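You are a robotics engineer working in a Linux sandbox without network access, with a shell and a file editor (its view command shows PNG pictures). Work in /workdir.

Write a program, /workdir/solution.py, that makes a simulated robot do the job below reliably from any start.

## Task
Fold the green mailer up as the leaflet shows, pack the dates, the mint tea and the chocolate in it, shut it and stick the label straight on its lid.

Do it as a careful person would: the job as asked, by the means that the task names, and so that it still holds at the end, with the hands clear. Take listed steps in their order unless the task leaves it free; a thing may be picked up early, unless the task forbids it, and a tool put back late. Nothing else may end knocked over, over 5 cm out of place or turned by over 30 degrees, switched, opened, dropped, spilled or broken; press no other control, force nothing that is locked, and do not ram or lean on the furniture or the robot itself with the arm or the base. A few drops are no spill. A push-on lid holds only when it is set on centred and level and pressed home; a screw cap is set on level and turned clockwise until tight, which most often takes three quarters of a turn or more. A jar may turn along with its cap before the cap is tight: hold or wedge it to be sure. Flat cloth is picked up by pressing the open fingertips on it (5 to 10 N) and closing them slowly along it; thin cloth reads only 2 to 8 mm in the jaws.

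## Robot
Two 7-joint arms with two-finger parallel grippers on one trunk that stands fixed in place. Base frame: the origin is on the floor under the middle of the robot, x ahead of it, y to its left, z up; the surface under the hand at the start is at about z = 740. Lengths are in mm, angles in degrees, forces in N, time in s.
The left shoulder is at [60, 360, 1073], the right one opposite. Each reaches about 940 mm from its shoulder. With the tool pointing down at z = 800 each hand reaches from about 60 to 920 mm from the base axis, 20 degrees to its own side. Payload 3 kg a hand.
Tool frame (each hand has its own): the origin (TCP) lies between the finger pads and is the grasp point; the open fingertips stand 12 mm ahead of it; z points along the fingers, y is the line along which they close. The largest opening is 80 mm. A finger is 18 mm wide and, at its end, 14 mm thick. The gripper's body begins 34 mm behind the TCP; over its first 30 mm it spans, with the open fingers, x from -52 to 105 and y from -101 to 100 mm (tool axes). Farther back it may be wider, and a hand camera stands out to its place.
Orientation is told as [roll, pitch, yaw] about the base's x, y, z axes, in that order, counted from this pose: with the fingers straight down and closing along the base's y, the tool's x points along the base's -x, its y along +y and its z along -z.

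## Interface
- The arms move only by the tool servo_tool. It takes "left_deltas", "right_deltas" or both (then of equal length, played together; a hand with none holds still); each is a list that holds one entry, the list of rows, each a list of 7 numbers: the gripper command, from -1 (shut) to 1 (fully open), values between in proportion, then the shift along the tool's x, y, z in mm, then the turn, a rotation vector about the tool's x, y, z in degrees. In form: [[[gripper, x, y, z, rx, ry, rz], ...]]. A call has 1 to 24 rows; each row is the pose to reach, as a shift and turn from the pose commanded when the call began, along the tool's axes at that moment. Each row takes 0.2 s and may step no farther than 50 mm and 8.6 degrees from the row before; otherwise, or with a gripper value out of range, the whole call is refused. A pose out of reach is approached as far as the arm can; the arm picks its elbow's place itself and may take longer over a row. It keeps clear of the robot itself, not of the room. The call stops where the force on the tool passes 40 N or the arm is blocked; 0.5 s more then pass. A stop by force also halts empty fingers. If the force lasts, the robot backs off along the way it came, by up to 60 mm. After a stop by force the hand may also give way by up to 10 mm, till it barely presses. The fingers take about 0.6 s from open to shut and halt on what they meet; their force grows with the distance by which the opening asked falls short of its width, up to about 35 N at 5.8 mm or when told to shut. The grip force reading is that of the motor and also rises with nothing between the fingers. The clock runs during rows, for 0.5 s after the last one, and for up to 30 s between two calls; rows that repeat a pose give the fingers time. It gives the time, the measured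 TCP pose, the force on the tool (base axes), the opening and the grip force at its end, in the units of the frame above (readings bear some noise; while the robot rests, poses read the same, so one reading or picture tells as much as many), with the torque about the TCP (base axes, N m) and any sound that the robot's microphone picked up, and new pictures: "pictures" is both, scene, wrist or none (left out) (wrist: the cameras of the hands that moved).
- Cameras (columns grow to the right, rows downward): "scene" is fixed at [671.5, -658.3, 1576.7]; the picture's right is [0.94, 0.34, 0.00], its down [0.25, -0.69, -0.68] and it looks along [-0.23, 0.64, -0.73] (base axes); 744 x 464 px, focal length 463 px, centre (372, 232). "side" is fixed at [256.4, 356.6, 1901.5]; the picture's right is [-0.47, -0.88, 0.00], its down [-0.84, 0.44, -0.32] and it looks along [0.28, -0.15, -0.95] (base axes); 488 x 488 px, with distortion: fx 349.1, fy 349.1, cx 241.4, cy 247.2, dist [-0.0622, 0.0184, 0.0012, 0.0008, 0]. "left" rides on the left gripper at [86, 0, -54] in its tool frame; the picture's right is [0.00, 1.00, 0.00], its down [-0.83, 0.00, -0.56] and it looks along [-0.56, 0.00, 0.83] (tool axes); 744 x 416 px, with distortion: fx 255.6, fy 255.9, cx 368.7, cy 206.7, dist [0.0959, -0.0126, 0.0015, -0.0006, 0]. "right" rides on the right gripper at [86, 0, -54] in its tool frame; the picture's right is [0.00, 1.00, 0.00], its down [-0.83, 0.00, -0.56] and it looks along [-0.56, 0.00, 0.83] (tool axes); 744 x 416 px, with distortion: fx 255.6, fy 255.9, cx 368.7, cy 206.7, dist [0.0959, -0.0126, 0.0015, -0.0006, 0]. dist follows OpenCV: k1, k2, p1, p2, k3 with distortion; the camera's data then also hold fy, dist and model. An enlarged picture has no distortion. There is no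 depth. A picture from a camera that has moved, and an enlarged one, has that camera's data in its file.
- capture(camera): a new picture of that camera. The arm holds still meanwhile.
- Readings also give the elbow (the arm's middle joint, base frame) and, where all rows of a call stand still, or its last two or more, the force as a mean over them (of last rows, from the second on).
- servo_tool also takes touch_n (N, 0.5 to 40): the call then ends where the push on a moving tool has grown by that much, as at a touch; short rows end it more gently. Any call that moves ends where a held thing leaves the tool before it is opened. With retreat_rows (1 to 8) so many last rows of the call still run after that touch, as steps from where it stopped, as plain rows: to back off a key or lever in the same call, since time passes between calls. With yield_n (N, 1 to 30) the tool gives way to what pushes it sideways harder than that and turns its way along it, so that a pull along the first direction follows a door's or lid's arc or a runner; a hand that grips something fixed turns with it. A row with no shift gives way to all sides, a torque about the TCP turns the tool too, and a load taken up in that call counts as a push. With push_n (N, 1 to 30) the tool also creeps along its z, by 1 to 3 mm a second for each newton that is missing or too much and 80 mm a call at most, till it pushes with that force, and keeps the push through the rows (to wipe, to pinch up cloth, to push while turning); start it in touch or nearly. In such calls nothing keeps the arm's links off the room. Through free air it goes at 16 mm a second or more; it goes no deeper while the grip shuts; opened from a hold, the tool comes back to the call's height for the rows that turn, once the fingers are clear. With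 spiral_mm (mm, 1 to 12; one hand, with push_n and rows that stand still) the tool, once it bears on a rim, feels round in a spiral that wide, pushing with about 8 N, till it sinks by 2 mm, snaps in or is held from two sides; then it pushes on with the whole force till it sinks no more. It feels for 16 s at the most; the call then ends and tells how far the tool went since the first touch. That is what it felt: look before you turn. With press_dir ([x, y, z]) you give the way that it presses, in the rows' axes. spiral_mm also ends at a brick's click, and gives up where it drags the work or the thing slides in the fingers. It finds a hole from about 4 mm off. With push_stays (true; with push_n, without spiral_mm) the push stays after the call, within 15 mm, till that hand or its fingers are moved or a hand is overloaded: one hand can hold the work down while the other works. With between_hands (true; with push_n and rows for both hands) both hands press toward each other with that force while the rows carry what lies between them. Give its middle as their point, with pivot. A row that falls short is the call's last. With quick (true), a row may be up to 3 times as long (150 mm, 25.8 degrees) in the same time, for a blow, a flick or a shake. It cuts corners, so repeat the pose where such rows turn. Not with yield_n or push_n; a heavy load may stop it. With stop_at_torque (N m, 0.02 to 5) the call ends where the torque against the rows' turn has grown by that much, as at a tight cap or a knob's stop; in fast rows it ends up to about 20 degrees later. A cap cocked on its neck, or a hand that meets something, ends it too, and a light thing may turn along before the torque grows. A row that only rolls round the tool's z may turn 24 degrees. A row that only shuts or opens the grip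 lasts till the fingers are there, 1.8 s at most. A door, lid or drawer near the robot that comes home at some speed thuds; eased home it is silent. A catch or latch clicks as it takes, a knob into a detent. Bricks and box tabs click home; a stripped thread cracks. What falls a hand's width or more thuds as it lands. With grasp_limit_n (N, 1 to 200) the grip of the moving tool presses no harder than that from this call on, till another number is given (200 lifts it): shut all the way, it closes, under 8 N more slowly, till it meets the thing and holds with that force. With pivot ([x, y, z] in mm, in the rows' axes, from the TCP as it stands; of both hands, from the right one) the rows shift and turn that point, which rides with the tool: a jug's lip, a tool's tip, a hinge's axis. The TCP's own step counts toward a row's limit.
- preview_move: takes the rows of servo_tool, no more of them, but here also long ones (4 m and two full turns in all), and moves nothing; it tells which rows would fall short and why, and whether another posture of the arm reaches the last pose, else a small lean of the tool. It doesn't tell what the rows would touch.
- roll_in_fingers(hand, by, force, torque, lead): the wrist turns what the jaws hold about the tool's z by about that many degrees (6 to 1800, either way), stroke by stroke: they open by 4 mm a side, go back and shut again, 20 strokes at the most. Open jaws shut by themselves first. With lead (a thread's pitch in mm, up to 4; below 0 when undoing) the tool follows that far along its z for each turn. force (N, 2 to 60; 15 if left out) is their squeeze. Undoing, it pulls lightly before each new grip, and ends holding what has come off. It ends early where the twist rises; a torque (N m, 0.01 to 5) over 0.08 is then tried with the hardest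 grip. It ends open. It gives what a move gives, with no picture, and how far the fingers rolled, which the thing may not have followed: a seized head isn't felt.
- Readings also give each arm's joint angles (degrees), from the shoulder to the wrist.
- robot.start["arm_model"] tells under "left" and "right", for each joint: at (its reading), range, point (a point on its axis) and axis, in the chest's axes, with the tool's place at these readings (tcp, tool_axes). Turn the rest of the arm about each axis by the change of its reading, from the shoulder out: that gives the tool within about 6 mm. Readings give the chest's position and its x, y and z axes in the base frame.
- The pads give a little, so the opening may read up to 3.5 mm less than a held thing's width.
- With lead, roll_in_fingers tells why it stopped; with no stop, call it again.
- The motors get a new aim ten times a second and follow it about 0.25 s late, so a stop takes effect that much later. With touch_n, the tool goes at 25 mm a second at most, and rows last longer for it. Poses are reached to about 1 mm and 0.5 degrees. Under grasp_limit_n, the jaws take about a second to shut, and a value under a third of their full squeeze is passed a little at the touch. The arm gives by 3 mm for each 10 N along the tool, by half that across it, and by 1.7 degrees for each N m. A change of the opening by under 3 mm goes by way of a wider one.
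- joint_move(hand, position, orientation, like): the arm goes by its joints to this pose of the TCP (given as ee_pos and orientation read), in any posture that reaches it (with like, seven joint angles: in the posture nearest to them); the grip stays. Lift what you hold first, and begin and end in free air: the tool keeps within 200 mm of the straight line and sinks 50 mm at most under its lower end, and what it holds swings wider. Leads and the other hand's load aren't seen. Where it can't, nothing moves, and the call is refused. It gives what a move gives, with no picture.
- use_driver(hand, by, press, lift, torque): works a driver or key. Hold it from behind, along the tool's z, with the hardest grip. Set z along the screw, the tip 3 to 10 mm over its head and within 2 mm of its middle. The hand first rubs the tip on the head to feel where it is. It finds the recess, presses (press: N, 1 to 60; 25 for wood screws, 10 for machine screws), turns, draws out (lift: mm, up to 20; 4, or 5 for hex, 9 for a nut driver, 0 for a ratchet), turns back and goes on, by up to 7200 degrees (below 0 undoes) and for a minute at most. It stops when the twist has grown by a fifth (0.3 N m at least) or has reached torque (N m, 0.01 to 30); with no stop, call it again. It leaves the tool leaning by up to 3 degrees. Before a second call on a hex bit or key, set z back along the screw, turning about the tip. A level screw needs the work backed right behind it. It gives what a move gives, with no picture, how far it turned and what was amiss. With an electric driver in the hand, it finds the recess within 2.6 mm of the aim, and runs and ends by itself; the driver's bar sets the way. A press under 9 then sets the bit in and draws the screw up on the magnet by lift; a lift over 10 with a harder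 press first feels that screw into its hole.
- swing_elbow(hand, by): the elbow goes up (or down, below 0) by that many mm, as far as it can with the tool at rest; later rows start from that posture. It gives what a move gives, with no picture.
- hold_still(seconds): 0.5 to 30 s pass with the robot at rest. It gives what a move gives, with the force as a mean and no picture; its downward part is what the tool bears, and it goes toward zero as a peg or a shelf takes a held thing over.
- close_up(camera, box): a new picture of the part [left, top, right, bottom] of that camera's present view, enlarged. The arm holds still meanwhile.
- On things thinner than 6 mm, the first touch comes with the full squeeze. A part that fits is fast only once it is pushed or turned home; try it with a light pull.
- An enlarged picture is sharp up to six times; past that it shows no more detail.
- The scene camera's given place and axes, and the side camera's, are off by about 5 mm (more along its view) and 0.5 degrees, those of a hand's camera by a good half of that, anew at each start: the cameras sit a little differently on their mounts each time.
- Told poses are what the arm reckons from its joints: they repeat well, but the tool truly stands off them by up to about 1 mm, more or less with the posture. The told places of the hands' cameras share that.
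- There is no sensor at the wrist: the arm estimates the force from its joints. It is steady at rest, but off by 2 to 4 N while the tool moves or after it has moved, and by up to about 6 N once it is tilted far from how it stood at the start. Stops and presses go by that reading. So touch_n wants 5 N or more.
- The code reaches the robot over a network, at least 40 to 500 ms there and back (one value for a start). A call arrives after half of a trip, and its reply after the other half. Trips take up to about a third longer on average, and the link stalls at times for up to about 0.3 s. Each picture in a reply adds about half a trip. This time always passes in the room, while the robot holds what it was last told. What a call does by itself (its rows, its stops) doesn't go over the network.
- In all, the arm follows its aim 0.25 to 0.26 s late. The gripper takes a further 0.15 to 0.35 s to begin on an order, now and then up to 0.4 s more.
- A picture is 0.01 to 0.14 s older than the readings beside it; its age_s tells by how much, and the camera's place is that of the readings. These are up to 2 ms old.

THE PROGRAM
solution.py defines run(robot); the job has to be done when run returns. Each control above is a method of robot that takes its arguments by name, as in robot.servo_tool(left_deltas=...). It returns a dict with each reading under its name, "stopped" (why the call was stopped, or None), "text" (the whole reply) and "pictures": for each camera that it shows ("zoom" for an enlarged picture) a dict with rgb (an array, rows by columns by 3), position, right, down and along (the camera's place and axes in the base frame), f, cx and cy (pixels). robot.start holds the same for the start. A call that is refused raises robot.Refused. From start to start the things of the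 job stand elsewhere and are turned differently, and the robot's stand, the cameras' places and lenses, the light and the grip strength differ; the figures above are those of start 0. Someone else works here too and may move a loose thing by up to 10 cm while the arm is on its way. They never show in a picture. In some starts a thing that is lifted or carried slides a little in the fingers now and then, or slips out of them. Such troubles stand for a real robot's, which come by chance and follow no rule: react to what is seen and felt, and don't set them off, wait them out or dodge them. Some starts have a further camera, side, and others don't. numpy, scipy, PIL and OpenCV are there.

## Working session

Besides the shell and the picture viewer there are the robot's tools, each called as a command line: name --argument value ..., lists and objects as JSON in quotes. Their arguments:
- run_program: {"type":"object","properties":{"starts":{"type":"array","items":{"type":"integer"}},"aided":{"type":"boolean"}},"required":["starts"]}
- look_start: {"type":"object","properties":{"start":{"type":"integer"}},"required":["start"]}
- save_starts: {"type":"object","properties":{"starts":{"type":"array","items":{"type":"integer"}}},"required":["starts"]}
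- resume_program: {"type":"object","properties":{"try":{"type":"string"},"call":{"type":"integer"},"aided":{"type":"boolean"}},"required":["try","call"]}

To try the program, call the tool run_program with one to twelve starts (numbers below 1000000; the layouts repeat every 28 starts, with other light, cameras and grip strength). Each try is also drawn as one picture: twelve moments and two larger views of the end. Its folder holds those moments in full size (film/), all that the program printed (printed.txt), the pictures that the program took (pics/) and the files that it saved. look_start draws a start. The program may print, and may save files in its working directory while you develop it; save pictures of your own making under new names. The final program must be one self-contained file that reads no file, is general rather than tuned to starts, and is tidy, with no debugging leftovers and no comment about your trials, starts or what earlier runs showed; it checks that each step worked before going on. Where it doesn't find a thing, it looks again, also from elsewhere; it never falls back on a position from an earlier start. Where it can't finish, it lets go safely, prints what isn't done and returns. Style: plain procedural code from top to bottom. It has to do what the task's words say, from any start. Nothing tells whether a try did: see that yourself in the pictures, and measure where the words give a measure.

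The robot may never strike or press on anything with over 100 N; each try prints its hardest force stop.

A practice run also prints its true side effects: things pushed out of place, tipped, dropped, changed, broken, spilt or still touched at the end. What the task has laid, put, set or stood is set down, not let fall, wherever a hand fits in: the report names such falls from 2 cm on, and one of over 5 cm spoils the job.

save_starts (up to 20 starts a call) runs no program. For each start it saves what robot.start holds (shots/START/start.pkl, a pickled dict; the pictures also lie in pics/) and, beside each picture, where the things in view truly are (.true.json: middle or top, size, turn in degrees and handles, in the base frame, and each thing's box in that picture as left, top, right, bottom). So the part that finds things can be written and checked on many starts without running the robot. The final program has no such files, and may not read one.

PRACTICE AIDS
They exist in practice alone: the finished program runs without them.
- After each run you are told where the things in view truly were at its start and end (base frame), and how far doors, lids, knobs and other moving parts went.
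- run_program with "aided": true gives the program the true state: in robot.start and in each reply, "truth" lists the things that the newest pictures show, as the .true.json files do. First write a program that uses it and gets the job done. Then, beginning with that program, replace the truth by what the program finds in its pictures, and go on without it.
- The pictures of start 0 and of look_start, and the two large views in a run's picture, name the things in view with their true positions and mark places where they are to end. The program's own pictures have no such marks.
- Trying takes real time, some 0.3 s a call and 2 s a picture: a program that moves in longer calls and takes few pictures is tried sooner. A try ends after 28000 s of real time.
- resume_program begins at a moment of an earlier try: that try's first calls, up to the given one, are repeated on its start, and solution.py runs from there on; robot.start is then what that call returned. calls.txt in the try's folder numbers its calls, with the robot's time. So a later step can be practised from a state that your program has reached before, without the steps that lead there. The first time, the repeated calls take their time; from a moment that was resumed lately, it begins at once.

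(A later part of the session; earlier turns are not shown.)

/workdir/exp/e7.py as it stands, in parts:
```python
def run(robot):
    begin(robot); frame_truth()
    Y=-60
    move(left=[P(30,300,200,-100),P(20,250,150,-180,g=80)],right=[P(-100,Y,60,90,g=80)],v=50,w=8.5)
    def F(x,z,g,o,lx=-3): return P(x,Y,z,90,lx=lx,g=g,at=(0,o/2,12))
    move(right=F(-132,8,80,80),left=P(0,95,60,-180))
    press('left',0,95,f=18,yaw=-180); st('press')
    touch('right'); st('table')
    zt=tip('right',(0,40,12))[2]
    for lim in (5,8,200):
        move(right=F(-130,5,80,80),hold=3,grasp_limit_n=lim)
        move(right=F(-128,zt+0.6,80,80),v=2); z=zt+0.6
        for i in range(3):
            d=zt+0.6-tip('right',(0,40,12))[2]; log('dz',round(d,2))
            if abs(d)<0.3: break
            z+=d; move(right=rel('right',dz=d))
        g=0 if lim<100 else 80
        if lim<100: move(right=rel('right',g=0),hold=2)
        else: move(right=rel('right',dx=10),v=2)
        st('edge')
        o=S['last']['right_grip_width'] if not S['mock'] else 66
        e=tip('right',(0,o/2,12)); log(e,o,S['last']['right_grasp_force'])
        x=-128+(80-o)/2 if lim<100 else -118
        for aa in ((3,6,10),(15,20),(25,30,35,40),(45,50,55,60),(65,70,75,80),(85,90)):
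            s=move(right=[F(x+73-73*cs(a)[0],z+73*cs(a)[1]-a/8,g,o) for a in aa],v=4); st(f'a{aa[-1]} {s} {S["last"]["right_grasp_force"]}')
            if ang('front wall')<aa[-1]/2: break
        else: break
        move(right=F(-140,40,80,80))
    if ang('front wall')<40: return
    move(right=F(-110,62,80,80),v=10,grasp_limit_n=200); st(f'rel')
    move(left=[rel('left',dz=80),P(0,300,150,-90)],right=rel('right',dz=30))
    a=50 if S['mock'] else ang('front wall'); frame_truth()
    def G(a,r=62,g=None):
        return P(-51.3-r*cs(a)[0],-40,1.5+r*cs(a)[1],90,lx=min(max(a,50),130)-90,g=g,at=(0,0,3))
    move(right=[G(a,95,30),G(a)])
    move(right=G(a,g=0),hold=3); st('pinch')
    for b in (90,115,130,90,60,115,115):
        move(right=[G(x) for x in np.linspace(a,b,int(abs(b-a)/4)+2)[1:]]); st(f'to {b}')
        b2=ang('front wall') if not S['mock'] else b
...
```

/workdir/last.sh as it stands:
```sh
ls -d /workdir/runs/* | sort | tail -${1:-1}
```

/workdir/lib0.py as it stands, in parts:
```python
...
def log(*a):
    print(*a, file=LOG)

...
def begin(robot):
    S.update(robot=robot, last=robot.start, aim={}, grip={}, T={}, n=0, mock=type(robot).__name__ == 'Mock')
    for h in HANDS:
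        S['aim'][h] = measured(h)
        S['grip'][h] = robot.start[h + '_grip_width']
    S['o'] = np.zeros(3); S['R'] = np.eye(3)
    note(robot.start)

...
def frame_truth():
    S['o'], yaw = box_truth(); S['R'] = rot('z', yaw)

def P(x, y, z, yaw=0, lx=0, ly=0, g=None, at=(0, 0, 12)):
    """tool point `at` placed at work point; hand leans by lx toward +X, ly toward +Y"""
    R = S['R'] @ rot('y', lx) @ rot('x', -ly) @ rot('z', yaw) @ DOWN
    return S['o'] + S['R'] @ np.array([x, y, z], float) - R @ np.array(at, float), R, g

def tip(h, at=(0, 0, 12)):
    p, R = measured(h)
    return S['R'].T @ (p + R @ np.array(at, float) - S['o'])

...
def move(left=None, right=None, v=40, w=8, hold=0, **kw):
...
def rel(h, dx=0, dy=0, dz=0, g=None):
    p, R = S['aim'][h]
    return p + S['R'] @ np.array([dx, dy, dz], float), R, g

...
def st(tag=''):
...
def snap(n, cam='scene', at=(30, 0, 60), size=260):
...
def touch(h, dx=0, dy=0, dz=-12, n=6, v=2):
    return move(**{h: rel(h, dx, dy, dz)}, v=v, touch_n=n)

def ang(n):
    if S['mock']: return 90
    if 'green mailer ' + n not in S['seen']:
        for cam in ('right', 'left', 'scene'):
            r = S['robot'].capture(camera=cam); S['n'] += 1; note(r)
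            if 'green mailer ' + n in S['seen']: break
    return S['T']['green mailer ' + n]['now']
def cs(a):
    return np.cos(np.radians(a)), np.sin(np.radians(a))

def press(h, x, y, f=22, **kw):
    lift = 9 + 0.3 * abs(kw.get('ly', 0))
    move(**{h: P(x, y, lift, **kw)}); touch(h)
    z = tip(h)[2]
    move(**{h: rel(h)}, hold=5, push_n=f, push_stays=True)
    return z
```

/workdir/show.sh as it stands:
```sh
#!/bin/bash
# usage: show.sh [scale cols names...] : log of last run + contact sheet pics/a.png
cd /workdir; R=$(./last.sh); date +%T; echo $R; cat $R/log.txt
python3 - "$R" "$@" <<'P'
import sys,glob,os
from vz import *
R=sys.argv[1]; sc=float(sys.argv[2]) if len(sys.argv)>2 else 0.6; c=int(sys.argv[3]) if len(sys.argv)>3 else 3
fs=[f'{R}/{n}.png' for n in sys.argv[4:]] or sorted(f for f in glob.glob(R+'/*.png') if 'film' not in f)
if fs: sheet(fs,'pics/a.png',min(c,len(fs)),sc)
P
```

run_program --starts '[4]' --aided true

```text
start 4: the program ran to its end; ended at 49 s after 31 calls; force stops 1, the hardest at 40 N; side effects: parcel is still touched; parcel left side is still touched; picture: runs/018_start4/film.png
truly, at the start (base frame, mm): green mailer middle [580.0, -25.0, 741.0], turned -110.0 degrees; dates middle [539.0, 414.0, 757.0], turned 74.0 degrees; green mailer inside top [584.0, -26.0, 743.0], turned -110.0 degrees; mint tea middle [621.0, 391.0, 757.0], turned 74.0 degrees; chocolate middle [702.0, 367.0, 757.0], turned 74.0 degrees; label middle [573.0, -372.0, 815.0], turned -103.0 degrees; green mailer right back ear middle [619.0, -170.0, 741.0], turned to 0.0 degrees (shut 90.0, open 0.0); green mailer right lid wing middle [702.0, -196.0, 741.0], turned to 0.0 degrees (shut 90.0, open 0.0); green mailer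 back wall middle [663.0, -55.0, 741.0], turned to -0.0 degrees (shut 90.0, open 0.0); green mailer right outer wall middle [532.0, -156.0, 741.0], turned to -0.0 degrees (shut 90.0, open 0.0); green mailer lid middle [744.0, -85.0, 741.0], turned to -0.0 degrees (shut 90.0, open 0.0); green mailer right wall top middle [518.0, -193.0, 741.0], turned to 0.0 degrees (shut 90.0, open 0.0); green mailer right inner wall middle [505.0, -230.0, 741.0], turned to 0.0 degrees (shut 90.0, open 0.0); green mailer tuck flap middle [822.0, -114.0, 741.0], turned to -0.0 degrees (shut 90.0, open 0.0); green mailer right front ear middle [457.0, -110.0, 741.0], turned to -0.0 degrees (shut 90.0, open 0.0); beige work board middle [621.0, 391.0, 744.0], turned 74.0 degrees
truly, at the end (base frame, mm): green mailer middle [590.0, -27.0, 741.0], turned -109.0 degrees; dates middle [539.0, 414.0, 757.0], turned 74.0 degrees; green mailer inside top [594.0, -28.0, 743.0], turned -109.0 degrees; mint tea middle [621.0, 391.0, 757.0], turned 74.0 degrees; chocolate middle [702.0, 367.0, 757.0], turned 74.0 degrees; label middle [573.0, -372.0, 815.0], turned -103.0 degrees; green mailer left outer wall middle [636.0, 106.0, 741.0], turned to -0.0 degrees (shut 90.0, open 0.0); green mailer front wall middle [507.0, 2.0, 742.0], turned to 0.0 degrees (shut 90.0, open 0.0); green mailer right front ear middle [468.0, -114.0, 742.0], turned to 0.0 degrees (shut 90.0, open 0.0); green mailer left front ear middle [548.0, 118.0, 742.0], turned to 0.0 degrees (shut 90.0, open 0.0); green mailer left wall top middle [649.0, 143.0, 742.0], turned to 0.2 degrees (shut 90.0, open 0.0); green mailer left back ear middle [712.0, 61.0, 742.0], turned to 0.0 degrees (shut 90.0, open 0.0); green mailer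 left inner wall middle [662.0, 180.0, 742.0], turned to -0.0 degrees (shut 90.0, open 0.0); green mailer back wall middle [673.0, -56.0, 741.0], turned to -0.0 degrees (shut 90.0, open 0.0); green mailer right outer wall middle [544.0, -159.0, 741.0], turned to -0.0 degrees (shut 90.0, open 0.0); green mailer right wall top middle [531.0, -197.0, 741.0], turned to 0.0 degrees (shut 90.0, open 0.0)
truly, parts that move: green mailer right back ear turns from 90 (shut) to 0 (open) degrees: 0 at the start, 0 to 0 on the way, 0 at the end; green mailer right lid wing turns from 90 (shut) to 0 (open) degrees: 0 at the start, 0 to 0 on the way, 0 at the end; green mailer back wall turns from 90 (shut) to 0 (open) degrees: -0 at the start, -0 to -0 on the way, -0 at the end; green mailer right outer wall turns from 90 (shut) to 0 (open) degrees: -0 at the start, -0 to -0 on the way, -0 at the end; green mailer lid turns from 90 (shut) to 0 (open) degrees: -0 at the start, -0 to -0 on the way, -0 at the end; green mailer right wall top turns from 90 (shut) to 0 (open) degrees: 0 at the start, 0 to 0 on the way, 0 at the end; green mailer right inner wall turns from 90 (shut) to 0 (open) degrees: 0 at the start, 0 to 0 on the way, 0 at the end; green mailer tuck flap turns from 90 (shut) to 0 (open) degrees: -0 at the start, -0 to -0 on the way, -0 at the end
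```

```bash
cd /workdir && ./show.sh
```

```text
11:44:59
/workdir/runs/018_start4
[6] press t=12 L[0.7,94.2,3.2] F[-4,1,16] g80 R[-92.1,-59.8,10.4] F[-2,1,-3] g80 box[1,0,1] y-110 t0 
[7] table t=14 L[0.7,94.2,3.2] F[-5,1,18] g80 R[-92.5,-59.9,1.2] F[-3,1,-2] g80 box[1,0,1] y-110 t0 
dz -0.87
dz -0.91
dz -0.84
[13] edge t=25 L[1.0,94.1,3.1] F[-5,1,19] g80 R[-90.4,-59.3,1.9] F[-8,1,6] g67 box[1,0,1] y-110 t0 
[-123.84507921  -59.56872241    0.50771204] 67.0 3.3
   ! 14 stopped in row 3 (left hand): the force on the tool passed its limit at 40 N (the readings are from after the stop); the commanded pose is now the measured one
[14] a10 stopped in row 3 (left hand): the force on the tool passed its limit at 40 N (the readings are from after the stop); the commanded pose is now the measured one 0.0 t=26 L[1.6,93.8,3.3] F[-1,-2,1] g80 R[-89.0,-60.2,2.2] F[-2,2,-1] g61 box[5,1,1] y-109 t0 
dz -0.91
dz -0.87
dz -0.91
[21] edge t=38 L[1.4,93.7,3.4] F[-1,-2,-1] g80 R[-91.1,-59.4,2.1] F[-10,0,6] g58 box[4,1,2] y-110 t0 
[-119.85226906  -59.61062717    0.85518298] 57.6 5.0
[22] a10 None 0.0 t=39 L[1.6,93.7,3.3] F[-1,-1,0] g80 R[-87.3,-59.7,9.9] F[-2,0,-2] g44 box[9,1,2] y-109 t0 
dz -1.01
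dz -0.87
dz -0.91
[29] edge t=46 L[1.4,93.7,3.4] F[0,-1,-1] g80 R[-81.9,-59.1,2.2] F[-12,-1,8] g80 box[10,2,1] y-109 t0 
[-121.82587122  -59.57809247    0.88039027] 80.0 0.1
[30] a10 None 0.2 t=48 L[1.6,93.8,3.3] F[-1,-1,0] g80 R[-76.6,-60.5,10.3] F[-2,-1,-3] g80 box[10,2,2] y-109 t0 
```

```bash
cd /workdir && python3 - <<'E'
s=open('exp/e7.py').read()
b=s.index("    move(left=[rel('left',dz=80)")
s='''def run(robot):
    begin(robot); frame_truth()
    Y=-50
    move(left=[P(30,300,200,-100),P(20,250,150,-180,g=80)],right=[P(-100,Y,60,90,g=0)],v=50,w=8.5)
    kw=dict(yaw=90,g=0,at=(0,-15,12))
    move(right=P(-105,Y,8,lx=2,**kw),left=P(0,100,60,-180)); touch('right'); st('card')
    z0=tip('right',kw['at'])[2]-2.4
    move(right=[P(-105,Y,8,lx=2,**kw)])
    press('left',0,100,f=18,yaw=-180); st('press')
    for pre in (5,7,9):
        frame_truth(); r=73-pre
        move(right=[P(-129,Y,8,lx=2,**kw)],v=10)
        move(right=[P(-128,Y,z0,lx=2,**kw),P(-51.3-r,Y,z0,lx=2,**kw)],v=1.5); st('pre'); log(tip('right',kw['at']))
        for aa in ((3,6,10),(15,20),(25,30,35,40),(45,50,55,60),(65,70,75,80)):
            move(right=[P(-51.3-r*cs(a)[0],Y,z0+r*cs(a)[1]-max(0,a-50)/4,lx=2-max(0,a-40)/2,**kw) for a in aa],v=3); st(f'a{aa[-1]}')
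            if ang('front wall')<aa[-1]/2: break
        else: break
        move(right=P(-140,Y,40,**kw))
    if ang('front wall')<40: return
    move(right=P(-120,Y,62,lx=-20,**kw),v=10); st(f'rel')
    move(right=rel('right',dz=30))
'''+s[b:]
open('exp/e8.py','w').write(s)
E
cat lib0.py exp/e8.py > solution.py; python3 mock.py 4 | grep -v arms
```

```text
calls 49 time 96
```

run_program --starts '[4,12]' --aided true

```text
start 4: the program ran to its end; ended at 144 s after 56 calls; force stops 0; side effects: none; picture: runs/019_start4/film.png
truly, at the start (base frame, mm): green mailer middle [580.0, -25.0, 741.0], turned -110.0 degrees; dates middle [539.0, 414.0, 757.0], turned 74.0 degrees; green mailer inside top [584.0, -26.0, 743.0], turned -110.0 degrees; mint tea middle [621.0, 391.0, 757.0], turned 74.0 degrees; chocolate middle [702.0, 367.0, 757.0], turned 74.0 degrees; label middle [573.0, -372.0, 815.0], turned -103.0 degrees; green mailer right back ear middle [619.0, -170.0, 741.0], turned to 0.0 degrees (shut 90.0, open 0.0); green mailer right lid wing middle [702.0, -196.0, 741.0], turned to 0.0 degrees (shut 90.0, open 0.0); green mailer back wall middle [663.0, -55.0, 741.0], turned to -0.0 degrees (shut 90.0, open 0.0); green mailer right outer wall middle [532.0, -156.0, 741.0], turned to -0.0 degrees (shut 90.0, open 0.0); green mailer lid middle [744.0, -85.0, 741.0], turned to -0.0 degrees (shut 90.0, open 0.0); green mailer right wall top middle [518.0, -193.0, 741.0], turned to 0.0 degrees (shut 90.0, open 0.0); green mailer right inner wall middle [505.0, -230.0, 741.0], turned to 0.0 degrees (shut 90.0, open 0.0); green mailer tuck flap middle [822.0, -114.0, 741.0], turned to -0.0 degrees (shut 90.0, open 0.0);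 green mailer right front ear middle [457.0, -110.0, 741.0], turned to -0.0 degrees (shut 90.0, open 0.0); beige work board middle [621.0, 391.0, 744.0], turned 74.0 degrees
truly, at the end (base frame, mm): green mailer middle [674.0, -52.0, 742.0], turned -103.0 degrees; dates middle [539.0, 414.0, 757.0], turned 74.0 degrees; green mailer inside top [678.0, -53.0, 743.0], turned -103.0 degrees; mint tea middle [621.0, 391.0, 757.0], turned 74.0 degrees; chocolate middle [702.0, 367.0, 757.0], turned 74.0 degrees; label middle [573.0, -372.0, 815.0], turned -103.0 degrees; green mailer front wall middle [609.0, -37.0, 774.0], turned to 64.3 degrees (shut 90.0, open 0.0); green mailer right front ear middle [581.0, -156.0, 773.0], turned to 0.0 degrees (shut 90.0, open 0.0); green mailer right outer wall middle [642.0, -189.0, 742.0], turned to 0.0 degrees (shut 90.0, open 0.0); green mailer left front ear middle [637.0, 82.0, 773.0], turned to 0.0 degrees (shut 90.0, open 0.0); green mailer right wall top middle [632.0, -227.0, 742.0], turned to 0.0 degrees (shut 90.0, open 0.0); green mailer left inner wall middle [724.0, 160.0, 742.0], turned to -0.0 degrees (shut 90.0, open 0.0); green mailer back wall middle [760.0, -73.0, 741.0], turned to -0.0 degrees (shut 90.0, open 0.0); green mailer right back ear middle [730.0, -192.0, 742.0], turned to 0.2 degrees (shut 90.0, open 0.0); green mailer right inner wall middle [623.0, -265.0, 742.0], turned to 0.0 degrees (shut 90.0, open 0.0); green mailer left wall top middle [715.0, 123.0, 742.0], turned to 0.2 degrees (shut 90.0, open 0.0)
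truly, parts that move: green mailer right back ear turns from 90 (shut) to 0 (open) degrees: 0 at the start, 0 to 0.2 on the way, 0.2 at the end; green mailer right lid wing turns from 90 (shut) to 0 (open) degrees: 0 at the start, 0 to 0 on the way, 0 at the end; green mailer back wall turns from 90 (shut) to 0 (open) degrees: -0 at the start, -0 to 0.6 on the way, -0 at the end; green mailer right outer wall turns from 90 (shut) to 0 (open) degrees: -0 at the start, -0 to 0.2 on the way, 0 at the end; green mailer lid turns from 90 (shut) to 0 (open) degrees: -0 at the start, -0 to -0 on the way, -0 at the end; green mailer right wall top turns from 90 (shut) to 0 (open) degrees: 0 at the start, 0 to 0 on the way, 0 at the end; green mailer right inner wall turns from 90 (shut) to 0 (open) degrees: 0 at the start, 0 to 0 on the way, 0 at the end; green mailer tuck flap turns from 90 (shut) to 0 (open) degrees: -0 at the start, -0 to -0 on the way, -0 at the end

start 12: the program ran to its end; ended at 163 s after 60 calls; force stops 0; side effects: none; picture: runs/019_start12/film.png
truly, at the start (base frame, mm): green mailer middle [566.0, -14.0, 741.0], turned -96.0 degrees; dates middle [754.0, 376.0, 757.0], turned -1.0 degrees; green mailer inside top [570.0, -14.0, 743.0], turned -96.0 degrees; mint tea middle [753.0, 291.0, 757.0], turned -1.0 degrees; chocolate middle [752.0, 206.0, 757.0], turned -1.0 degrees; label middle [609.0, -347.0, 815.0], turned -120.0 degrees; green mailer right outer wall middle [552.0, -153.0, 741.0], turned to -0.0 degrees (shut 90.0, open 0.0); green mailer right wall top middle [548.0, -193.0, 741.0], turned to 0.0 degrees (shut 90.0, open 0.0); green mailer right front ear middle [467.0, -127.0, 741.0], turned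 to -0.0 degrees (shut 90.0, open 0.0); green mailer right back ear middle [640.0, -145.0, 741.0], turned to 0.0 degrees (shut 90.0, open 0.0); green mailer right inner wall middle [544.0, -232.0, 741.0], turned to 0.0 degrees (shut 90.0, open 0.0); green mailer front wall middle [479.0, -5.0, 741.0], turned to -0.0 degrees (shut 90.0, open 0.0); green mailer back wall middle [654.0, -23.0, 741.0], turned to -0.0 degrees (shut 90.0, open 0.0); green mailer right lid wing middle [726.0, -150.0, 741.0], turned to 0.0 degrees (shut 90.0, open 0.0); green mailer lid middle [740.0, -32.0, 741.0], turned to -0.0 degrees (shut 90.0, open 0.0); label feeder middle [651.0, -371.0, 777.0], turned -120.0 degrees
truly, at the end (base frame, mm): green mailer middle [651.0, -16.0, 742.0], turned -84.0 degrees; dates middle [754.0, 376.0, 757.0], turned -1.0 degrees; green mailer inside top [655.0, -16.0, 743.0], turned -84.0 degrees; mint tea middle [753.0, 291.0, 757.0], turned -1.0 degrees; chocolate middle [752.0, 206.0, 757.0], turned -1.0 degrees; label middle [609.0, -347.0, 815.0], turned -120.0 degrees; green mailer front wall middle [585.0, -23.0, 775.0], turned to 65.5 degrees (shut 90.0, open 0.0); green mailer right front ear middle [598.0, -145.0, 773.0], turned to 0.0 degrees (shut 90.0, open 0.0); green mailer right outer wall middle [665.0, -155.0, 742.0], turned to 0.0 degrees (shut 90.0, open 0.0); green mailer left front ear middle [573.0, 100.0, 773.0], turned to 0.0 degrees (shut 90.0, open 0.0); green mailer right wall top middle [669.0, -195.0, 742.0], turned to -0.0 degrees (shut 90.0, open 0.0); green mailer left inner wall middle [629.0, 202.0, 742.0], turned to -0.0 degrees (shut 90.0, open 0.0); green mailer back wall middle [739.0, -7.0, 741.0], turned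 to 0.0 degrees (shut 90.0, open 0.0); green mailer right back ear middle [750.0, -129.0, 742.0], turned to 0.3 degrees (shut 90.0, open 0.0); green mailer left wall top middle [633.0, 163.0, 742.0], turned to 0.2 degrees (shut 90.0, open 0.0); green mailer right inner wall middle [673.0, -234.0, 742.0], turned to 0.0 degrees (shut 90.0, open 0.0)
truly, parts that move: green mailer right outer wall turns from 90 (shut) to 0 (open) degrees: -0 at the start, -0 to 0.2 on the way, 0 at the end; green mailer right wall top turns from 90 (shut) to 0 (open) degrees: 0 at the start, 0 to 0 on the way, -0 at the end; green mailer right front ear turns from 90 (shut) to 0 (open) degrees: -0 at the start, -0 to -0 on the way, 0 at the end; green mailer right back ear turns from 90 (shut) to 0 (open) degrees: 0 at the start, 0 to 0.3 on the way, 0.3 at the end; green mailer right inner wall turns from 90 (shut) to 0 (open) degrees: 0 at the start, 0 to 0 on the way, 0 at the end; green mailer front wall turns from 90 (shut) to 0 (open) degrees: -0 at the start, -0 to 129.8 on the way, 65.5 at the end; green mailer back wall turns from 90 (shut) to 0 (open) degrees: -0 at the start, -0 to 0.8 on the way, 0 at the end; green mailer right lid wing turns from 90 (shut) to 0 (open) degrees: 0 at the start, 0 to 0 on the way, 0 at the end
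```

```bash
cd /workdir; ls -ld --time-style=full-iso runs/019* runs/020*; cat runs/019*/log.txt; cat runs/020*/log.txt
```

```text
drwxr-xr-x 4 agent agent 4096 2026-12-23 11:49:08.083849274 +0000 runs/019_start12
drwxr-xr-x 4 agent agent 4096 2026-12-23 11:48:42.819848350 +0000 runs/019_start4
[3] card t=9 L[-0.2,99.7,59.9] F[0,2,1] g80 R[-119.6,-50.3,3.4] F[1,0,0] g0 box[0,0,2] y-96 t0 
[7] press t=14 L[0.4,99.1,3.1] F[-5,2,18] g80 R[-121.0,-50.5,7.8] F[0,2,0] g0 box[0,0,1] y-96 t0 
[9] pre t=19 L[1.1,99.2,3.1] F[-4,2,17] g80 R[-136.8,-51.1,1.0] F[-4,-1,0] g0 box[1,0,1] y-96 t0 
[-121.80636536  -51.01808699    0.40786298]
[10] a10 t=21 L[1.7,99.1,3.3] F[-3,0,17] g80 R[-133.8,-50.3,12.6] F[0,1,1] g0 box[2,0,1] y-95 t0 
[13] pre t=27 L[2.1,98.7,3.1] F[1,2,18] g80 R[-135.5,-51.6,0.7] F[-6,-1,0] g0 box[2,0,1] y-95 t0 
[-120.49982686  -51.52329108    0.13350638]
[14] a10 t=29 L[2.3,98.8,3.1] F[0,2,18] g80 R[-134.5,-51.4,10.4] F[-6,-2,-2] g0 box[3,0,1] y-95 t0 FW=8
[15] a20 t=30 L[2.6,98.8,3.1] F[1,2,19] g80 R[-131.3,-51.8,21.0] F[-6,-1,-3] g0 box[3,0,1] y-95 t0 FW=16
[16] a40 t=33 L[3.1,98.6,3.2] F[1,2,19] g80 R[-117.5,-49.9,42.9] F[-2,0,-1] g0 box[4,-1,1] y-94 t0 FW=6
[19] pre t=39 L[1.2,99.6,3.2] F[3,3,17] g80 R[-134.8,-51.1,0.4] F[-10,-4,4] g0 box[2,1,1] y-94 t0 FW=4
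[-119.78568128  -50.98064821   -0.21743581]
[20] a10 t=41 L[1.3,99.7,3.2] F[3,3,17] g80 R[-132.0,-51.4,10.6] F[-6,1,-2] g0 box[3,1,1] y-93 t0 FW=12
[21] a20 t=42 L[1.3,99.7,3.2] F[3,3,17] g80 R[-129.2,-51.3,21.0] F[-6,-2,-2] g0 box[3,1,1] y-93 t0 FW=21
[22] a40 t=44 L[1.1,99.8,3.2] F[3,3,17] g80 R[-118.0,-51.3,40.8] F[-6,0,-1] g0 box[3,1,1] y-93 t0 FW=39
[23] a60 t=47 L[1.1,99.8,3.2] F[3,3,18] g80 R[-101.2,-50.4,52.4] F[-10,-3,5] g0 box[3,1,1] y-93 t0 FW=56
[24] a80 t=49 L[1.1,99.8,3.2] F[4,2,16] g80 R[-78.8,-49.8,51.6] F[-5,-1,3] g0 box[3,1,1] y-93 t0 FW=73
[25] rel t=51 L[1.0,99.7,3.2] F[4,3,17] g80 R[-134.3,-50.1,56.6] F[1,2,0] g0 box[3,1,1] y-93 t0 FW=34
[29] pinch t=59 L[1.6,299.3,141.4] F[-1,0,1] g80 R[-95.8,-40.0,30.7] F[1,1,7] g6 box[-1,0,1] y-93 t0 FW=37
[30] to 90 t=63 L[1.7,299.3,141.4] F[0,0,1] g80 R[-51.4,-40.0,54.0] F[-2,0,0] g3 box[1,1,2] y-93 t1 FW=88
[31] open t=65 L[1.7,299.2,141.4] F[1,1,2] g80 R[-66.9,-40.3,51.1] F[-1,1,1] g80 box[26,1,2] y-92 t0 FW=43
[32] free t=67 L[-19.2,298.6,141.4] F[0,1,1] g80 R[-118.1,-39.4,35.7] F[0,2,1] g80 box[0,0,2] y-92 t0 FW=43
[34] to 115 t=75 L[-19.2,298.4,141.4] F[0,1,1] g80 R[-29.3,-39.4,49.0] F[-2,2,4] g3 box[1,0,1] y-92 t0 FW=114
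[35] open t=77 L[-19.1,298.4,141.4] F[0,1,1] g80 R[-42.7,-39.6,52.6] F[1,1,1] g80 box[24,1,2] y-90 t0 FW=57
[36] free t=79 L[-33.0,299.3,141.4] F[0,1,1] g80 R[-105.9,-36.8,45.3] F[0,0,0] g80 box[0,0,2] y-90 t0 FW=57
[38] to 130 t=87 L[-32.6,299.0,141.3] F[-2,1,0] g80 R[-17.3,-39.6,41.1] F[-1,1,2] g3 box[1,1,1] y-90 t0 FW=130
[39] open t=89 L[-32.7,299.0,141.4] F[-1,2,0] g80 R[-29.8,-40.0,48.6] F[0,1,-1] g80 box[15,0,2] y-88 t0 FW=68
[40] free t=91 L[-37.3,300.2,141.5] F[-1,1,1] g80 R[-88.6,-37.0,48.8] F[-1,-1,1] g80 box[0,0,1] y-88 t0 FW=66
[42] to 90 t=96 L[-37.3,300.1,141.9] F[0,1,1] g80 R[-51.8,-39.8,53.6] F[-3,0,5] g3 box[0,0,1] y-88 t0 FW=90
[43] open t=98 L[-37.2,300.1,141.8] F[0,1,0] g80 R[-62.9,-39.8,52.3] F[-1,0,0] g80 box[0,0,2] y-88 t0 FW=66
[44] free t=99 L[-37.3,300.4,141.8] F[0,1,-1] g80 R[-73.5,-39.1,48.1] F[-2,1,0] g80 box[0,0,2] y-88 t0 FW=66
[46] to 60 t=103 L[-37.3,300.0,141.7] F[0,0,-1] g80 R[-77.9,-39.8,46.7] F[-1,2,2] g3 box[0,0,2] y-88 t0 FW=60
[47] open t=105 L[-37.1,300.1,141.8] F[0,-1,-1] g80 R[-75.4,-40.1,47.5] F[0,2,0] g80 box[0,0,2] y-88 t0 FW=61
[48] free t=106 L[-37.3,300.5,141.7] F[0,-1,-2] g80 R[-77.7,-39.7,46.0] F[-1,0,0] g80 box[0,0,2] y-88 t0 FW=61
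[50] to 115 t=112 L[-37.4,300.3,141.9] F[1,-1,-2] g80 R[-29.1,-39.5,48.6] F[-2,1,2] g3 box[0,0,2] y-88 t0 FW=115
[51] open t=114 L[-37.3,300.2,141.7] F[0,-1,-1] g80 R[-42.0,-40.1,51.8] F[-2,1,0] g80 box[9,-1,2] y-85 t0 FW=66
[52] free t=116 L[-30.4,303.6,141.7] F[0,-1,-1] g80 R[-84.2,-34.5,48.0] F[1,-1,-2] g80 box[0,0,2] y-85 t0 FW=66
[54] to 115 t=123 L[-30.2,303.6,141.8] F[0,0,-1] g80 R[-28.8,-40.0,48.4] F[-2,1,1] g3 box[1,0,2] y-85 t0 FW=115
[55] open t=124 L[-30.4,303.7,141.8] F[1,0,-1] g80 R[-42.3,-39.5,52.3] F[0,-1,0] g80 box[2,-1,1] y-84 t0 FW=66
[56] free t=126 L[-27.0,305.4,141.8] F[0,1,-1] g80 R[-75.9,-36.9,48.1] F[0,2,0] g80 box[0,0,1] y-84 t0 FW=66
[58] creep t=147 L[-27.0,305.3,141.7] F[1,0,-1] g80 R[-73.4,-39.6,48.4] F[0,1,2] g80 box[0,0,2] y-84 t0 FW=66
[58] creep t=163 L[-27.0,305.3,141.7] F[1,1,-1] g80 R[-73.4,-39.6,48.4] F[0,1,1] g80 box[0,0,2] y-84 t0 FW=66
[4] card t=9 L[0.2,99.9,60.2] F[-1,0,0] g80 R[-120.0,-49.5,3.8] F[-4,0,0] g0 box[1,0,2] y-110 t0 
[8] press t=15 L[0.8,99.8,3.1] F[-8,-1,19] g80 R[-120.5,-50.8,8.1] F[-2,2,-2] g0 box[1,0,1] y-110 t0 
[10] pre t=19 L[0.9,99.4,3.1] F[-6,0,20] g80 R[-136.4,-51.3,0.9] F[-7,0,0] g0 box[1,0,1] y-110 t0 
[-121.42767393  -51.34029438    0.33304701]
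[11] a10 t=20 L[1.5,99.4,3.1] F[-4,-1,18] g80 R[-134.5,-51.4,12.0] F[-5,1,-5] g0 box[2,0,1] y-110 t0 FW=8
[12] a20 t=22 L[1.8,99.4,3.2] F[-4,-1,17] g80 R[-130.7,-50.7,24.3] F[-2,1,-2] g0 box[2,0,1] y-110 t0 
[15] pre t=27 L[0.1,99.7,3.1] F[0,0,18] g80 R[-135.4,-51.1,1.1] F[-9,-2,-1] g0 box[2,1,1] y-109 t0 
[-120.40384242  -51.10209655    0.48256419]
[16] a10 t=29 L[0.5,99.6,3.1] F[0,1,17] g80 R[-133.7,-51.8,10.5] F[-8,-2,-4] g0 box[3,1,1] y-109 t0 FW=7
[17] a20 t=30 L[0.5,99.6,3.1] F[0,1,17] g80 R[-131.5,-51.7,21.4] F[-8,0,-6] g0 box[3,1,1] y-109 t0 FW=16
[18] a40 t=32 L[0.8,99.6,3.2] F[2,0,17] g80 R[-120.3,-51.9,41.8] F[-11,-3,-1] g0 box[4,0,1] y-109 t0 FW=34
[19] a60 t=34 L[1.2,100.0,3.2] F[2,-1,17] g80 R[-103.3,-51.6,55.5] F[-14,-4,7] g0 box[5,1,1] y-108 t0 FW=51
[20] a80 t=37 L[1.2,100.0,3.2] F[2,-1,19] g80 R[-78.8,-50.2,54.2] F[-7,0,1] g0 box[5,1,1] y-108 t0 FW=71
[21] rel t=38 L[1.2,100.0,3.2] F[0,-1,19] g80 R[-133.9,-50.5,56.3] F[-1,1,0] g0 box[5,1,1] y-108 t0 FW=33
[25] pinch t=46 L[1.1,299.7,139.8] F[-1,0,0] g80 R[-95.8,-40.5,31.6] F[3,-3,2] g6 box[-1,1,2] y-109 t0 FW=37
[26] to 90 t=49 L[1.1,299.7,139.8] F[0,-1,0] g80 R[-51.2,-41.5,54.4] F[-4,0,-2] g3 box[1,-1,2] y-109 t1 FW=88
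[27] open t=51 L[1.1,299.9,139.7] F[-1,-1,0] g80 R[-66.5,-40.8,51.9] F[-1,2,-4] g80 box[27,0,2] y-108 t0 FW=42
[28] free t=52 L[-20.3,300.6,139.6] F[0,-1,0] g80 R[-119.1,-38.4,35.2] F[1,0,-3] g80 box[0,0,2] y-108 t0 FW=42
[30] to 115 t=60 L[-20.4,300.6,139.8] F[-1,-1,-1] g80 R[-28.5,-41.1,49.1] F[-2,1,2] g3 box[2,0,2] y-108 t0 FW=114
[31] open t=62 L[-20.3,300.6,139.7] F[-1,0,2] g80 R[-42.9,-41.2,53.3] F[-3,3,-1] g80 box[23,0,2] y-106 t0 FW=56
[32] free t=64 L[-32.7,301.7,139.7] F[-1,-1,0] g80 R[-104.9,-37.3,44.4] F[2,1,-3] g80 box[0,0,2] y-106 t0 FW=56
[34] to 130 t=71 L[-32.8,301.6,139.8] F[0,-1,-1] g80 R[-16.9,-41.1,42.3] F[-5,1,3] g3 box[2,1,2] y-106 t0 FW=129
[35] open t=73 L[-32.8,301.7,139.7] F[-1,0,0] g80 R[-29.2,-41.0,48.5] F[-2,1,-1] g80 box[19,0,2] y-104 t0 FW=64
[36] free t=75 L[-42.0,303.1,139.8] F[-2,-1,0] g80 R[-95.5,-38.2,49.0] F[0,1,-1] g80 box[0,0,2] y-104 t0 FW=64
[38] to 90 t=80 L[-41.8,302.9,139.7] F[-1,0,0] g80 R[-51.6,-40.7,53.6] F[-2,-1,-3] g3 box[1,1,2] y-104 t0 FW=90
[39] open t=82 L[-42.0,303.0,139.7] F[0,-1,0] g80 R[-63.3,-40.9,52.7] F[-1,0,-4] g80 box[1,0,1] y-104 t0 FW=64
[40] free t=83 L[-42.9,302.8,139.7] F[-1,-1,0] g80 R[-75.4,-40.9,48.2] F[-1,0,-3] g80 box[0,0,1] y-104 t0 FW=64
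[42] to 60 t=87 L[-42.8,302.8,139.6] F[-1,-2,0] g80 R[-77.7,-41.3,47.1] F[-1,-1,-2] g3 box[0,0,2] y-104 t0 FW=60
[43] open t=88 L[-42.8,302.7,139.6] F[0,-2,1] g80 R[-76.1,-40.9,47.5] F[-1,0,-2] g80 box[0,0,2] y-104 t0 FW=62
[44] free t=89 L[-42.8,302.8,139.7] F[0,-2,1] g80 R[-76.0,-40.9,47.5] F[0,-1,-1] g80 box[0,0,2] y-104 t0 FW=62
[46] to 115 t=95 L[-42.9,302.7,139.8] F[-1,0,0] g80 R[-28.8,-41.2,49.1] F[-2,1,0] g3 box[1,0,2] y-104 t0 FW=115
[47] open t=97 L[-42.9,302.7,139.7] F[-2,0,-1] g80 R[-42.4,-41.3,52.6] F[-1,0,-1] g80 box[8,1,2] y-104 t0 FW=64
[48] free t=99 L[-51.0,302.0,139.8] F[0,-2,0] g80 R[-82.6,-41.7,49.2] F[0,1,-3] g80 box[0,0,2] y-104 t0 FW=64
[50] to 115 t=105 L[-50.9,301.7,139.8] F[-1,0,0] g80 R[-29.0,-41.0,49.3] F[-4,1,-1] g3 box[1,-2,2] y-104 t0 FW=114
[51] open t=106 L[-50.9,301.8,139.7] F[-1,-1,0] g80 R[-42.6,-41.0,53.6] F[-2,1,-3] g80 box[13,-1,2] y-103 t0 FW=64
[52] free t=108 L[-58.2,303.9,139.7] F[0,-1,-1] g80 R[-87.7,-38.4,48.6] F[0,0,-4] g80 box[0,0,2] y-103 t0 FW=64
[54] creep t=128 L[-58.1,303.8,139.7] F[-1,-1,0] g80 R[-74.7,-40.7,48.6] F[0,1,-3] g80 box[0,1,2] y-103 t0 FW=64
[54] creep t=144 L[-58.1,303.8,139.7] F[-1,-1,-1] g80 R[-74.7,-40.7,48.6] F[0,1,-4] g80 box[0,1,2] y-103 t0 FW=64ls: cannot access 'runs/020*': No such file or directory
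cat: 'runs/020*/log.txt': No such file or directory
```

```bash
cd /workdir
cat > exp/e9.py <<'E'
def run(robot):
    begin(robot); frame_truth()
    move(right=[rel('right',dz=60,dx=-20),P(-110,-60,100,90,g=0)],left=[P(60,200,150,-90,g=80)])
    press('left',20,190,f=15,yaw=-90); st('press'); frame_truth()
    def W(a,r=58):
        c,s=cs(a); return P(-51.3-r*c-1.5*s,-50,1.5+r*s-1.5*c,90,g=0,at=(0,-15,12))
    move(right=[P(-110,-50,55,90),W(90)],v=8); st('90')
    for a in (110,130,140,150,160,168,174,179,183):
        s=move(right=W(a),v=4,touch_n=12); st(f'{a} {bool(s)}')
        if s: break
    snap('a')
    move(right=[W(x) for x in range(a,70,-10)]+[P(-120,-50,60,90)],v=8); st('rest'); snap('b')
    frame_truth(); a=ang('front wall'); c,s=cs(a)
    def E(e,r=34):
        ce,se=cs(e); h=62
        u=r*se-10*ce; y=-100-r*ce-10*se
        return P(-51.3-h*c+u*s,y,54,0,g=0,at=(0,0,12))
    move(right=[P(-110,-140,54,0)])
    for e in (0,45,90,120,135,150,165,175,183):
        move(right=[E(e-10),E(e)],v=5); st(f'ear {e}')
    snap('c')
    move(right=rel('right',dz=60),v=10); st('ear rest'); snap('d')
E
cat lib0.py exp/e9.py > solution.py; tail -3 runs/019_start12/calls.txt | cut -c1-100;  tail -3 runs/019_start4/calls.txt | cut -c1-100; python3 mock.py 019_start4:28
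```

```text
58 131.4 s servo_tool
59 147.2 s hold_still
60 163.0 s hold_still
54 112.5 s servo_tool
55 128.0 s hold_still
56 143.5 s hold_still
Traceback (most recent call last):
  File "/workdir/mock.py", line 58, in <module>
    m=Mock(sys.argv[1]); runpy.run_path('/workdir/solution.py')['run'](m); print('calls',m.n,'time',round(m.t))
                         ~~~~~~~~~~~~~~~~~~~~~~~~~~~~~~~~~~~~~~~~~~~~~^^^
  File "/workdir/solution.py", line 153, in run
    begin(robot); frame_truth()
    ~~~~~^^^^^^^
  File "/workdir/solution.py", line 27, in begin
    note(robot.start)
    ~~~~^^^^^^^^^^^^^
  File "/workdir/solution.py", line 31, in note
    if 'left_ee_pos' in r: print(json.dumps(dict(n=S['n'], **{k: v for k, v in r.items() if k not in ('pictures', 'arm_model', 'text')}), default=lambda a: np.asarray(a).tolist()), file=TR)
                                            ~~~~^^^^^^^^^^^^^^^^^^^^^^^^^^^^^^^^^^^^^^^^^^^^^^^^^^^^^^^^^^^^^^^^^^^^^^^^^^^^^^^^^^^^^^^^
TypeError: dict() got multiple values for keyword argument 'n'
```

resume_program --try "019_start4" --call 36 --aided true

```text
start 4: the program ran to its end; ended at 123 s after 32 calls; force stops 0; side effects: parcel left roll is still touched; parcel left inner is still touched; picture: runs/020_start4/film.png
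truly, at the start (base frame, mm): green mailer middle [580.0, -25.0, 741.0], turned -110.0 degrees; dates middle [539.0, 414.0, 757.0], turned 74.0 degrees; green mailer inside top [584.0, -26.0, 743.0], turned -110.0 degrees; mint tea middle [621.0, 391.0, 757.0], turned 74.0 degrees; chocolate middle [702.0, 367.0, 757.0], turned 74.0 degrees; label middle [573.0, -372.0, 815.0], turned -103.0 degrees; green mailer right back ear middle [619.0, -170.0, 741.0], turned to 0.0 degrees (shut 90.0, open 0.0); green mailer right lid wing middle [702.0, -196.0, 741.0], turned to 0.0 degrees (shut 90.0, open 0.0); green mailer back wall middle [663.0, -55.0, 741.0], turned to -0.0 degrees (shut 90.0, open 0.0); green mailer right outer wall middle [532.0, -156.0, 741.0], turned to -0.0 degrees (shut 90.0, open 0.0); green mailer lid middle [744.0, -85.0, 741.0], turned to -0.0 degrees (shut 90.0, open 0.0); green mailer right wall top middle [518.0, -193.0, 741.0], turned to 0.0 degrees (shut 90.0, open 0.0); green mailer right inner wall middle [505.0, -230.0, 741.0], turned to 0.0 degrees (shut 90.0, open 0.0); green mailer tuck flap middle [822.0, -114.0, 741.0], turned to -0.0 degrees (shut 90.0, open 0.0); green mailer right front ear middle [457.0, -110.0, 741.0], turned to -0.0 degrees (shut 90.0, open 0.0); beige work board middle [621.0, 391.0, 744.0], turned 74.0 degrees
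truly, at the end (base frame, mm): green mailer middle [670.0, -49.0, 742.0], turned -100.0 degrees; dates middle [539.0, 414.0, 757.0], turned 74.0 degrees; green mailer inside top [674.0, -50.0, 743.0], turned -100.0 degrees; mint tea middle [621.0, 391.0, 757.0], turned 74.0 degrees; chocolate middle [702.0, 367.0, 757.0], turned 74.0 degrees; label middle [573.0, -372.0, 815.0], turned -103.0 degrees; green mailer left wall top middle [700.0, 128.0, 741.0], turned to -0.4 degrees (shut 90.0, open 0.0); green mailer left inner wall middle [707.0, 166.0, 741.0], turned to 0.5 degrees (shut 90.0, open 0.0); green mailer left outer wall middle [693.0, 89.0, 742.0], turned to -0.0 degrees (shut 90.0, open 0.0); green mailer left back ear middle [776.0, 57.0, 742.0], turned to 0.2 degrees (shut 90.0, open 0.0); green mailer right front ear middle [594.0, -160.0, 777.0], turned to -13.6 degrees (shut 90.0, open 0.0); green mailer front wall middle [620.0, -41.0, 778.0], turned to 91.3 degrees (shut 90.0, open 0.0); green mailer left front ear middle [627.0, 78.0, 777.0], turned to -35.4 degrees (shut 90.0, open 0.0); green mailer right outer wall middle [646.0, -187.0, 742.0], turned to 0.0 degrees (shut 90.0, open 0.0); green mailer left lid wing middle [861.0, 39.0, 742.0], turned to 0.2 degrees (shut 90.0, open 0.0); green mailer right wall top middle [639.0, -227.0, 742.0], turned to -0.1 degrees (shut 90.0, open 0.0)
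truly, parts that move: green mailer right back ear turns from 90 (shut) to 0 (open) degrees: 0 at the start, 0 to 0.2 on the way, 0.2 at the end; green mailer right lid wing turns from 90 (shut) to 0 (open) degrees: 0 at the start, 0 to 0 on the way, 0 at the end; green mailer back wall turns from 90 (shut) to 0 (open) degrees: -0 at the start, -0 to 0.6 on the way, 0.1 at the end; green mailer right outer wall turns from 90 (shut) to 0 (open) degrees: -0 at the start, -0 to 0.4 on the way, 0 at the end; green mailer lid turns from 90 (shut) to 0 (open) degrees: -0 at the start, -0 to -0 on the way, -0 at the end; green mailer right wall top turns from 90 (shut) to 0 (open) degrees: 0 at the start, -0.1 to 0 on the way, -0.1 at the end; green mailer right inner wall turns from 90 (shut) to 0 (open) degrees: 0 at the start, 0 to 0 on the way, -0 at the end; green mailer tuck flap turns from 90 (shut) to 0 (open) degrees: -0 at the start, -0 to -0 on the way, -0 at the end
```

```bash
cd /workdir && ./show.sh 0.7 2
```

```text
11:52:34
/workdir/runs/020_start4
[4] press t=82 L[19.8,190.7,2.4] F[-7,0,16] g80 R[-110.1,-59.7,100.2] F[-1,2,-4] g0 box[0,0,2] y-104 t0 FW=64
[5] 90 t=85 L[20.2,190.7,2.6] F[-5,-1,15] g80 R[-67.9,-50.2,59.4] F[-4,-1,0] g0 box[1,0,2] y-104 t0 FW=88
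[6] 110 False t=87 L[21.3,190.5,2.5] F[-4,-1,15] g80 R[-48.2,-50.0,56.7] F[-4,-1,1] g0 box[7,1,2] y-103 t0 FW=100
[7] 130 False t=89 L[21.3,190.4,2.5] F[-3,-1,17] g80 R[-30.4,-49.4,48.3] F[-4,0,3] g0 box[7,1,2] y-103 t0 FW=120
[8] 140 False t=90 L[21.3,190.4,2.5] F[-4,-1,16] g80 R[-22.9,-49.2,42.2] F[-2,1,4] g0 box[7,1,2] y-103 t0 FW=131
[9] 150 False t=91 L[21.3,190.4,2.5] F[-3,-1,15] g80 R[-17.4,-49.0,36.6] F[-5,-1,11] g0 box[7,1,1] y-103 t0 FW=139 LFE=-3 RFE=-3
[10] 160 False t=92 L[21.3,190.5,2.6] F[-2,-2,14] g80 R[-11.9,-48.3,32.8] F[-7,-1,17] g0 box[9,1,1] y-102 t0 FW=143 LFE=-11 RFE=-11
[11] 168 False t=93 L[21.4,190.5,2.5] F[-3,0,15] g80 R[-9.0,-48.2,28.9] F[-9,-3,26] g0 box[9,1,1] y-102 t0 FW=147 LFE=-20 RFE=-20
[12] 174 False t=94 L[21.4,190.5,2.5] F[-2,0,15] g80 R[-7.3,-48.0,25.8] F[-11,-5,31] g0 box[9,1,1] y-102 t0 FW=150 LFE=-28 RFE=-28
[13] 179 False t=95 L[21.4,190.5,2.5] F[-2,1,15] g80 R[-5.6,-48.1,22.5] F[-10,-5,34] g0 box[9,1,1] y-102 t0 FW=154 LFE=-39 RFE=-39
[14] 183 False t=96 L[21.4,190.5,2.5] F[-3,1,15] g80 R[-3.9,-47.8,18.6] F[-6,-4,32] g0 box[9,1,1] y-102 t0 FW=159 LFE=-57 RFE=-57
[18] rest t=103 L[21.5,190.4,2.4] F[-2,-1,15] g80 R[-119.7,-50.2,60.5] F[-1,-1,-2] g0 box[10,1,2] y-102 t0 FW=91 LFE=-36 RFE=-36
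[21] ear 0 t=109 L[18.1,188.5,2.5] F[-1,1,15] g80 R[-60.2,-133.6,54.4] F[-1,1,-2] g0 box[0,0,2] y-102 t0 FW=95 LFE=-36 RFE=-4
[22] ear 45 t=111 L[18.2,188.9,2.5] F[-1,1,15] g80 R[-33.6,-131.5,54.5] F[-2,1,-2] g0 box[4,1,2] y-100 t0 FW=112 LFE=-36
[23] ear 90 t=113 L[18.2,189.0,2.5] F[-1,1,14] g80 R[-16.4,-109.4,54.5] F[-1,0,-2] g0 box[6,1,2] y-100 t0 FW=124 LFE=-36 RFE=-2
[24] ear 120 t=115 L[18.2,189.0,2.3] F[-4,1,16] g80 R[-15.7,-92.0,54.5] F[0,-1,-1] g0 box[7,1,2] y-100 t0 FW=125 LFE=-35 RFE=-9
[25] ear 135 t=116 L[18.2,189.0,2.3] F[-4,1,16] g80 R[-19.3,-83.2,54.6] F[-1,-1,-1] g0 box[7,1,2] y-100 t0 FW=122 LFE=-35 RFE=-14
[26] ear 150 t=117 L[18.2,189.0,2.4] F[-4,1,16] g80 R[-24.2,-75.6,54.5] F[0,-1,-1] g0 box[7,1,2] y-100 t0 FW=119 LFE=-35 RFE=-14
[27] ear 165 t=118 L[18.2,188.9,2.4] F[-4,1,16] g80 R[-31.7,-69.3,54.3] F[-1,2,0] g0 box[7,1,2] y-100 t0 FW=112 LFE=-35 RFE=-14
[28] ear 175 t=120 L[18.2,188.9,2.4] F[-4,2,16] g80 R[-37.2,-66.6,53.9] F[-1,1,-1] g0 box[7,1,2] y-100 t0 FW=107 LFE=-35 RFE=-14
[29] ear 183 t=121 L[18.2,188.9,2.4] F[-4,2,16] g80 R[-42.1,-65.7,53.8] F[-1,2,-1] g0 box[7,1,2] y-100 t0 FW=102 LFE=-35 RFE=-14
[31] ear rest t=123 L[18.3,188.9,2.5] F[-2,1,14] g80 R[-41.6,-64.7,113.9] F[-1,0,-1] g0 box[7,1,2] y-100 t0 FW=91 LFE=-35 RFE=-14
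```

View /workdir/pics/a.png

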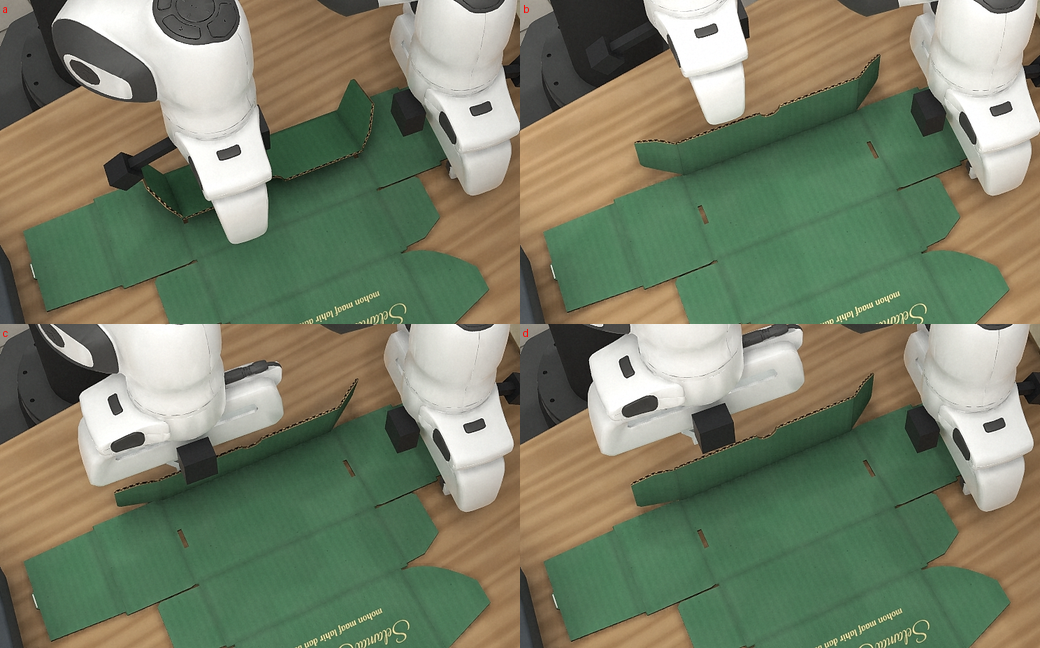

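```bash
cd /workdir && python3 - <<'E'
import json
for l in open('runs/020_start4/trace.jsonl'):
    r=json.loads(l)
    if 13<=r['n']<=19:
        t=r.get('truth'); t=t['things'] if isinstance(t,dict) else t
        print(r['n'],r['clock'],r['right_ee_pos'],r['right_contact_force'],[(x['name'][13:],x['now']) for x in t if abs(x.get('now',0))>1])
E
```

```text
13 95.2 [635.6, -93.3, 774.5] [-10.6, -2.3, 34.0] [('front wall', 153.7), ('right front ear', -38.8), ('left front ear', -38.8)]
14 96.1 [637.4, -93.4, 770.6] [-6.3, -2.4, 32.3] [('front wall', 158.7), ('right front ear', -57.3), ('left front ear', -57.3)]
17 101.8 [552.0, -74.0, 809.4] [0.8, 0.5, -2.9] [('front wall', 91.2), ('right front ear', -35.5), ('left front ear', -35.5)]
18 103.2 [524.7, -67.7, 812.5] [-0.8, -0.4, -2.4] [('front wall', 91.2), ('right front ear', -35.5), ('left front ear', -35.5)]
```

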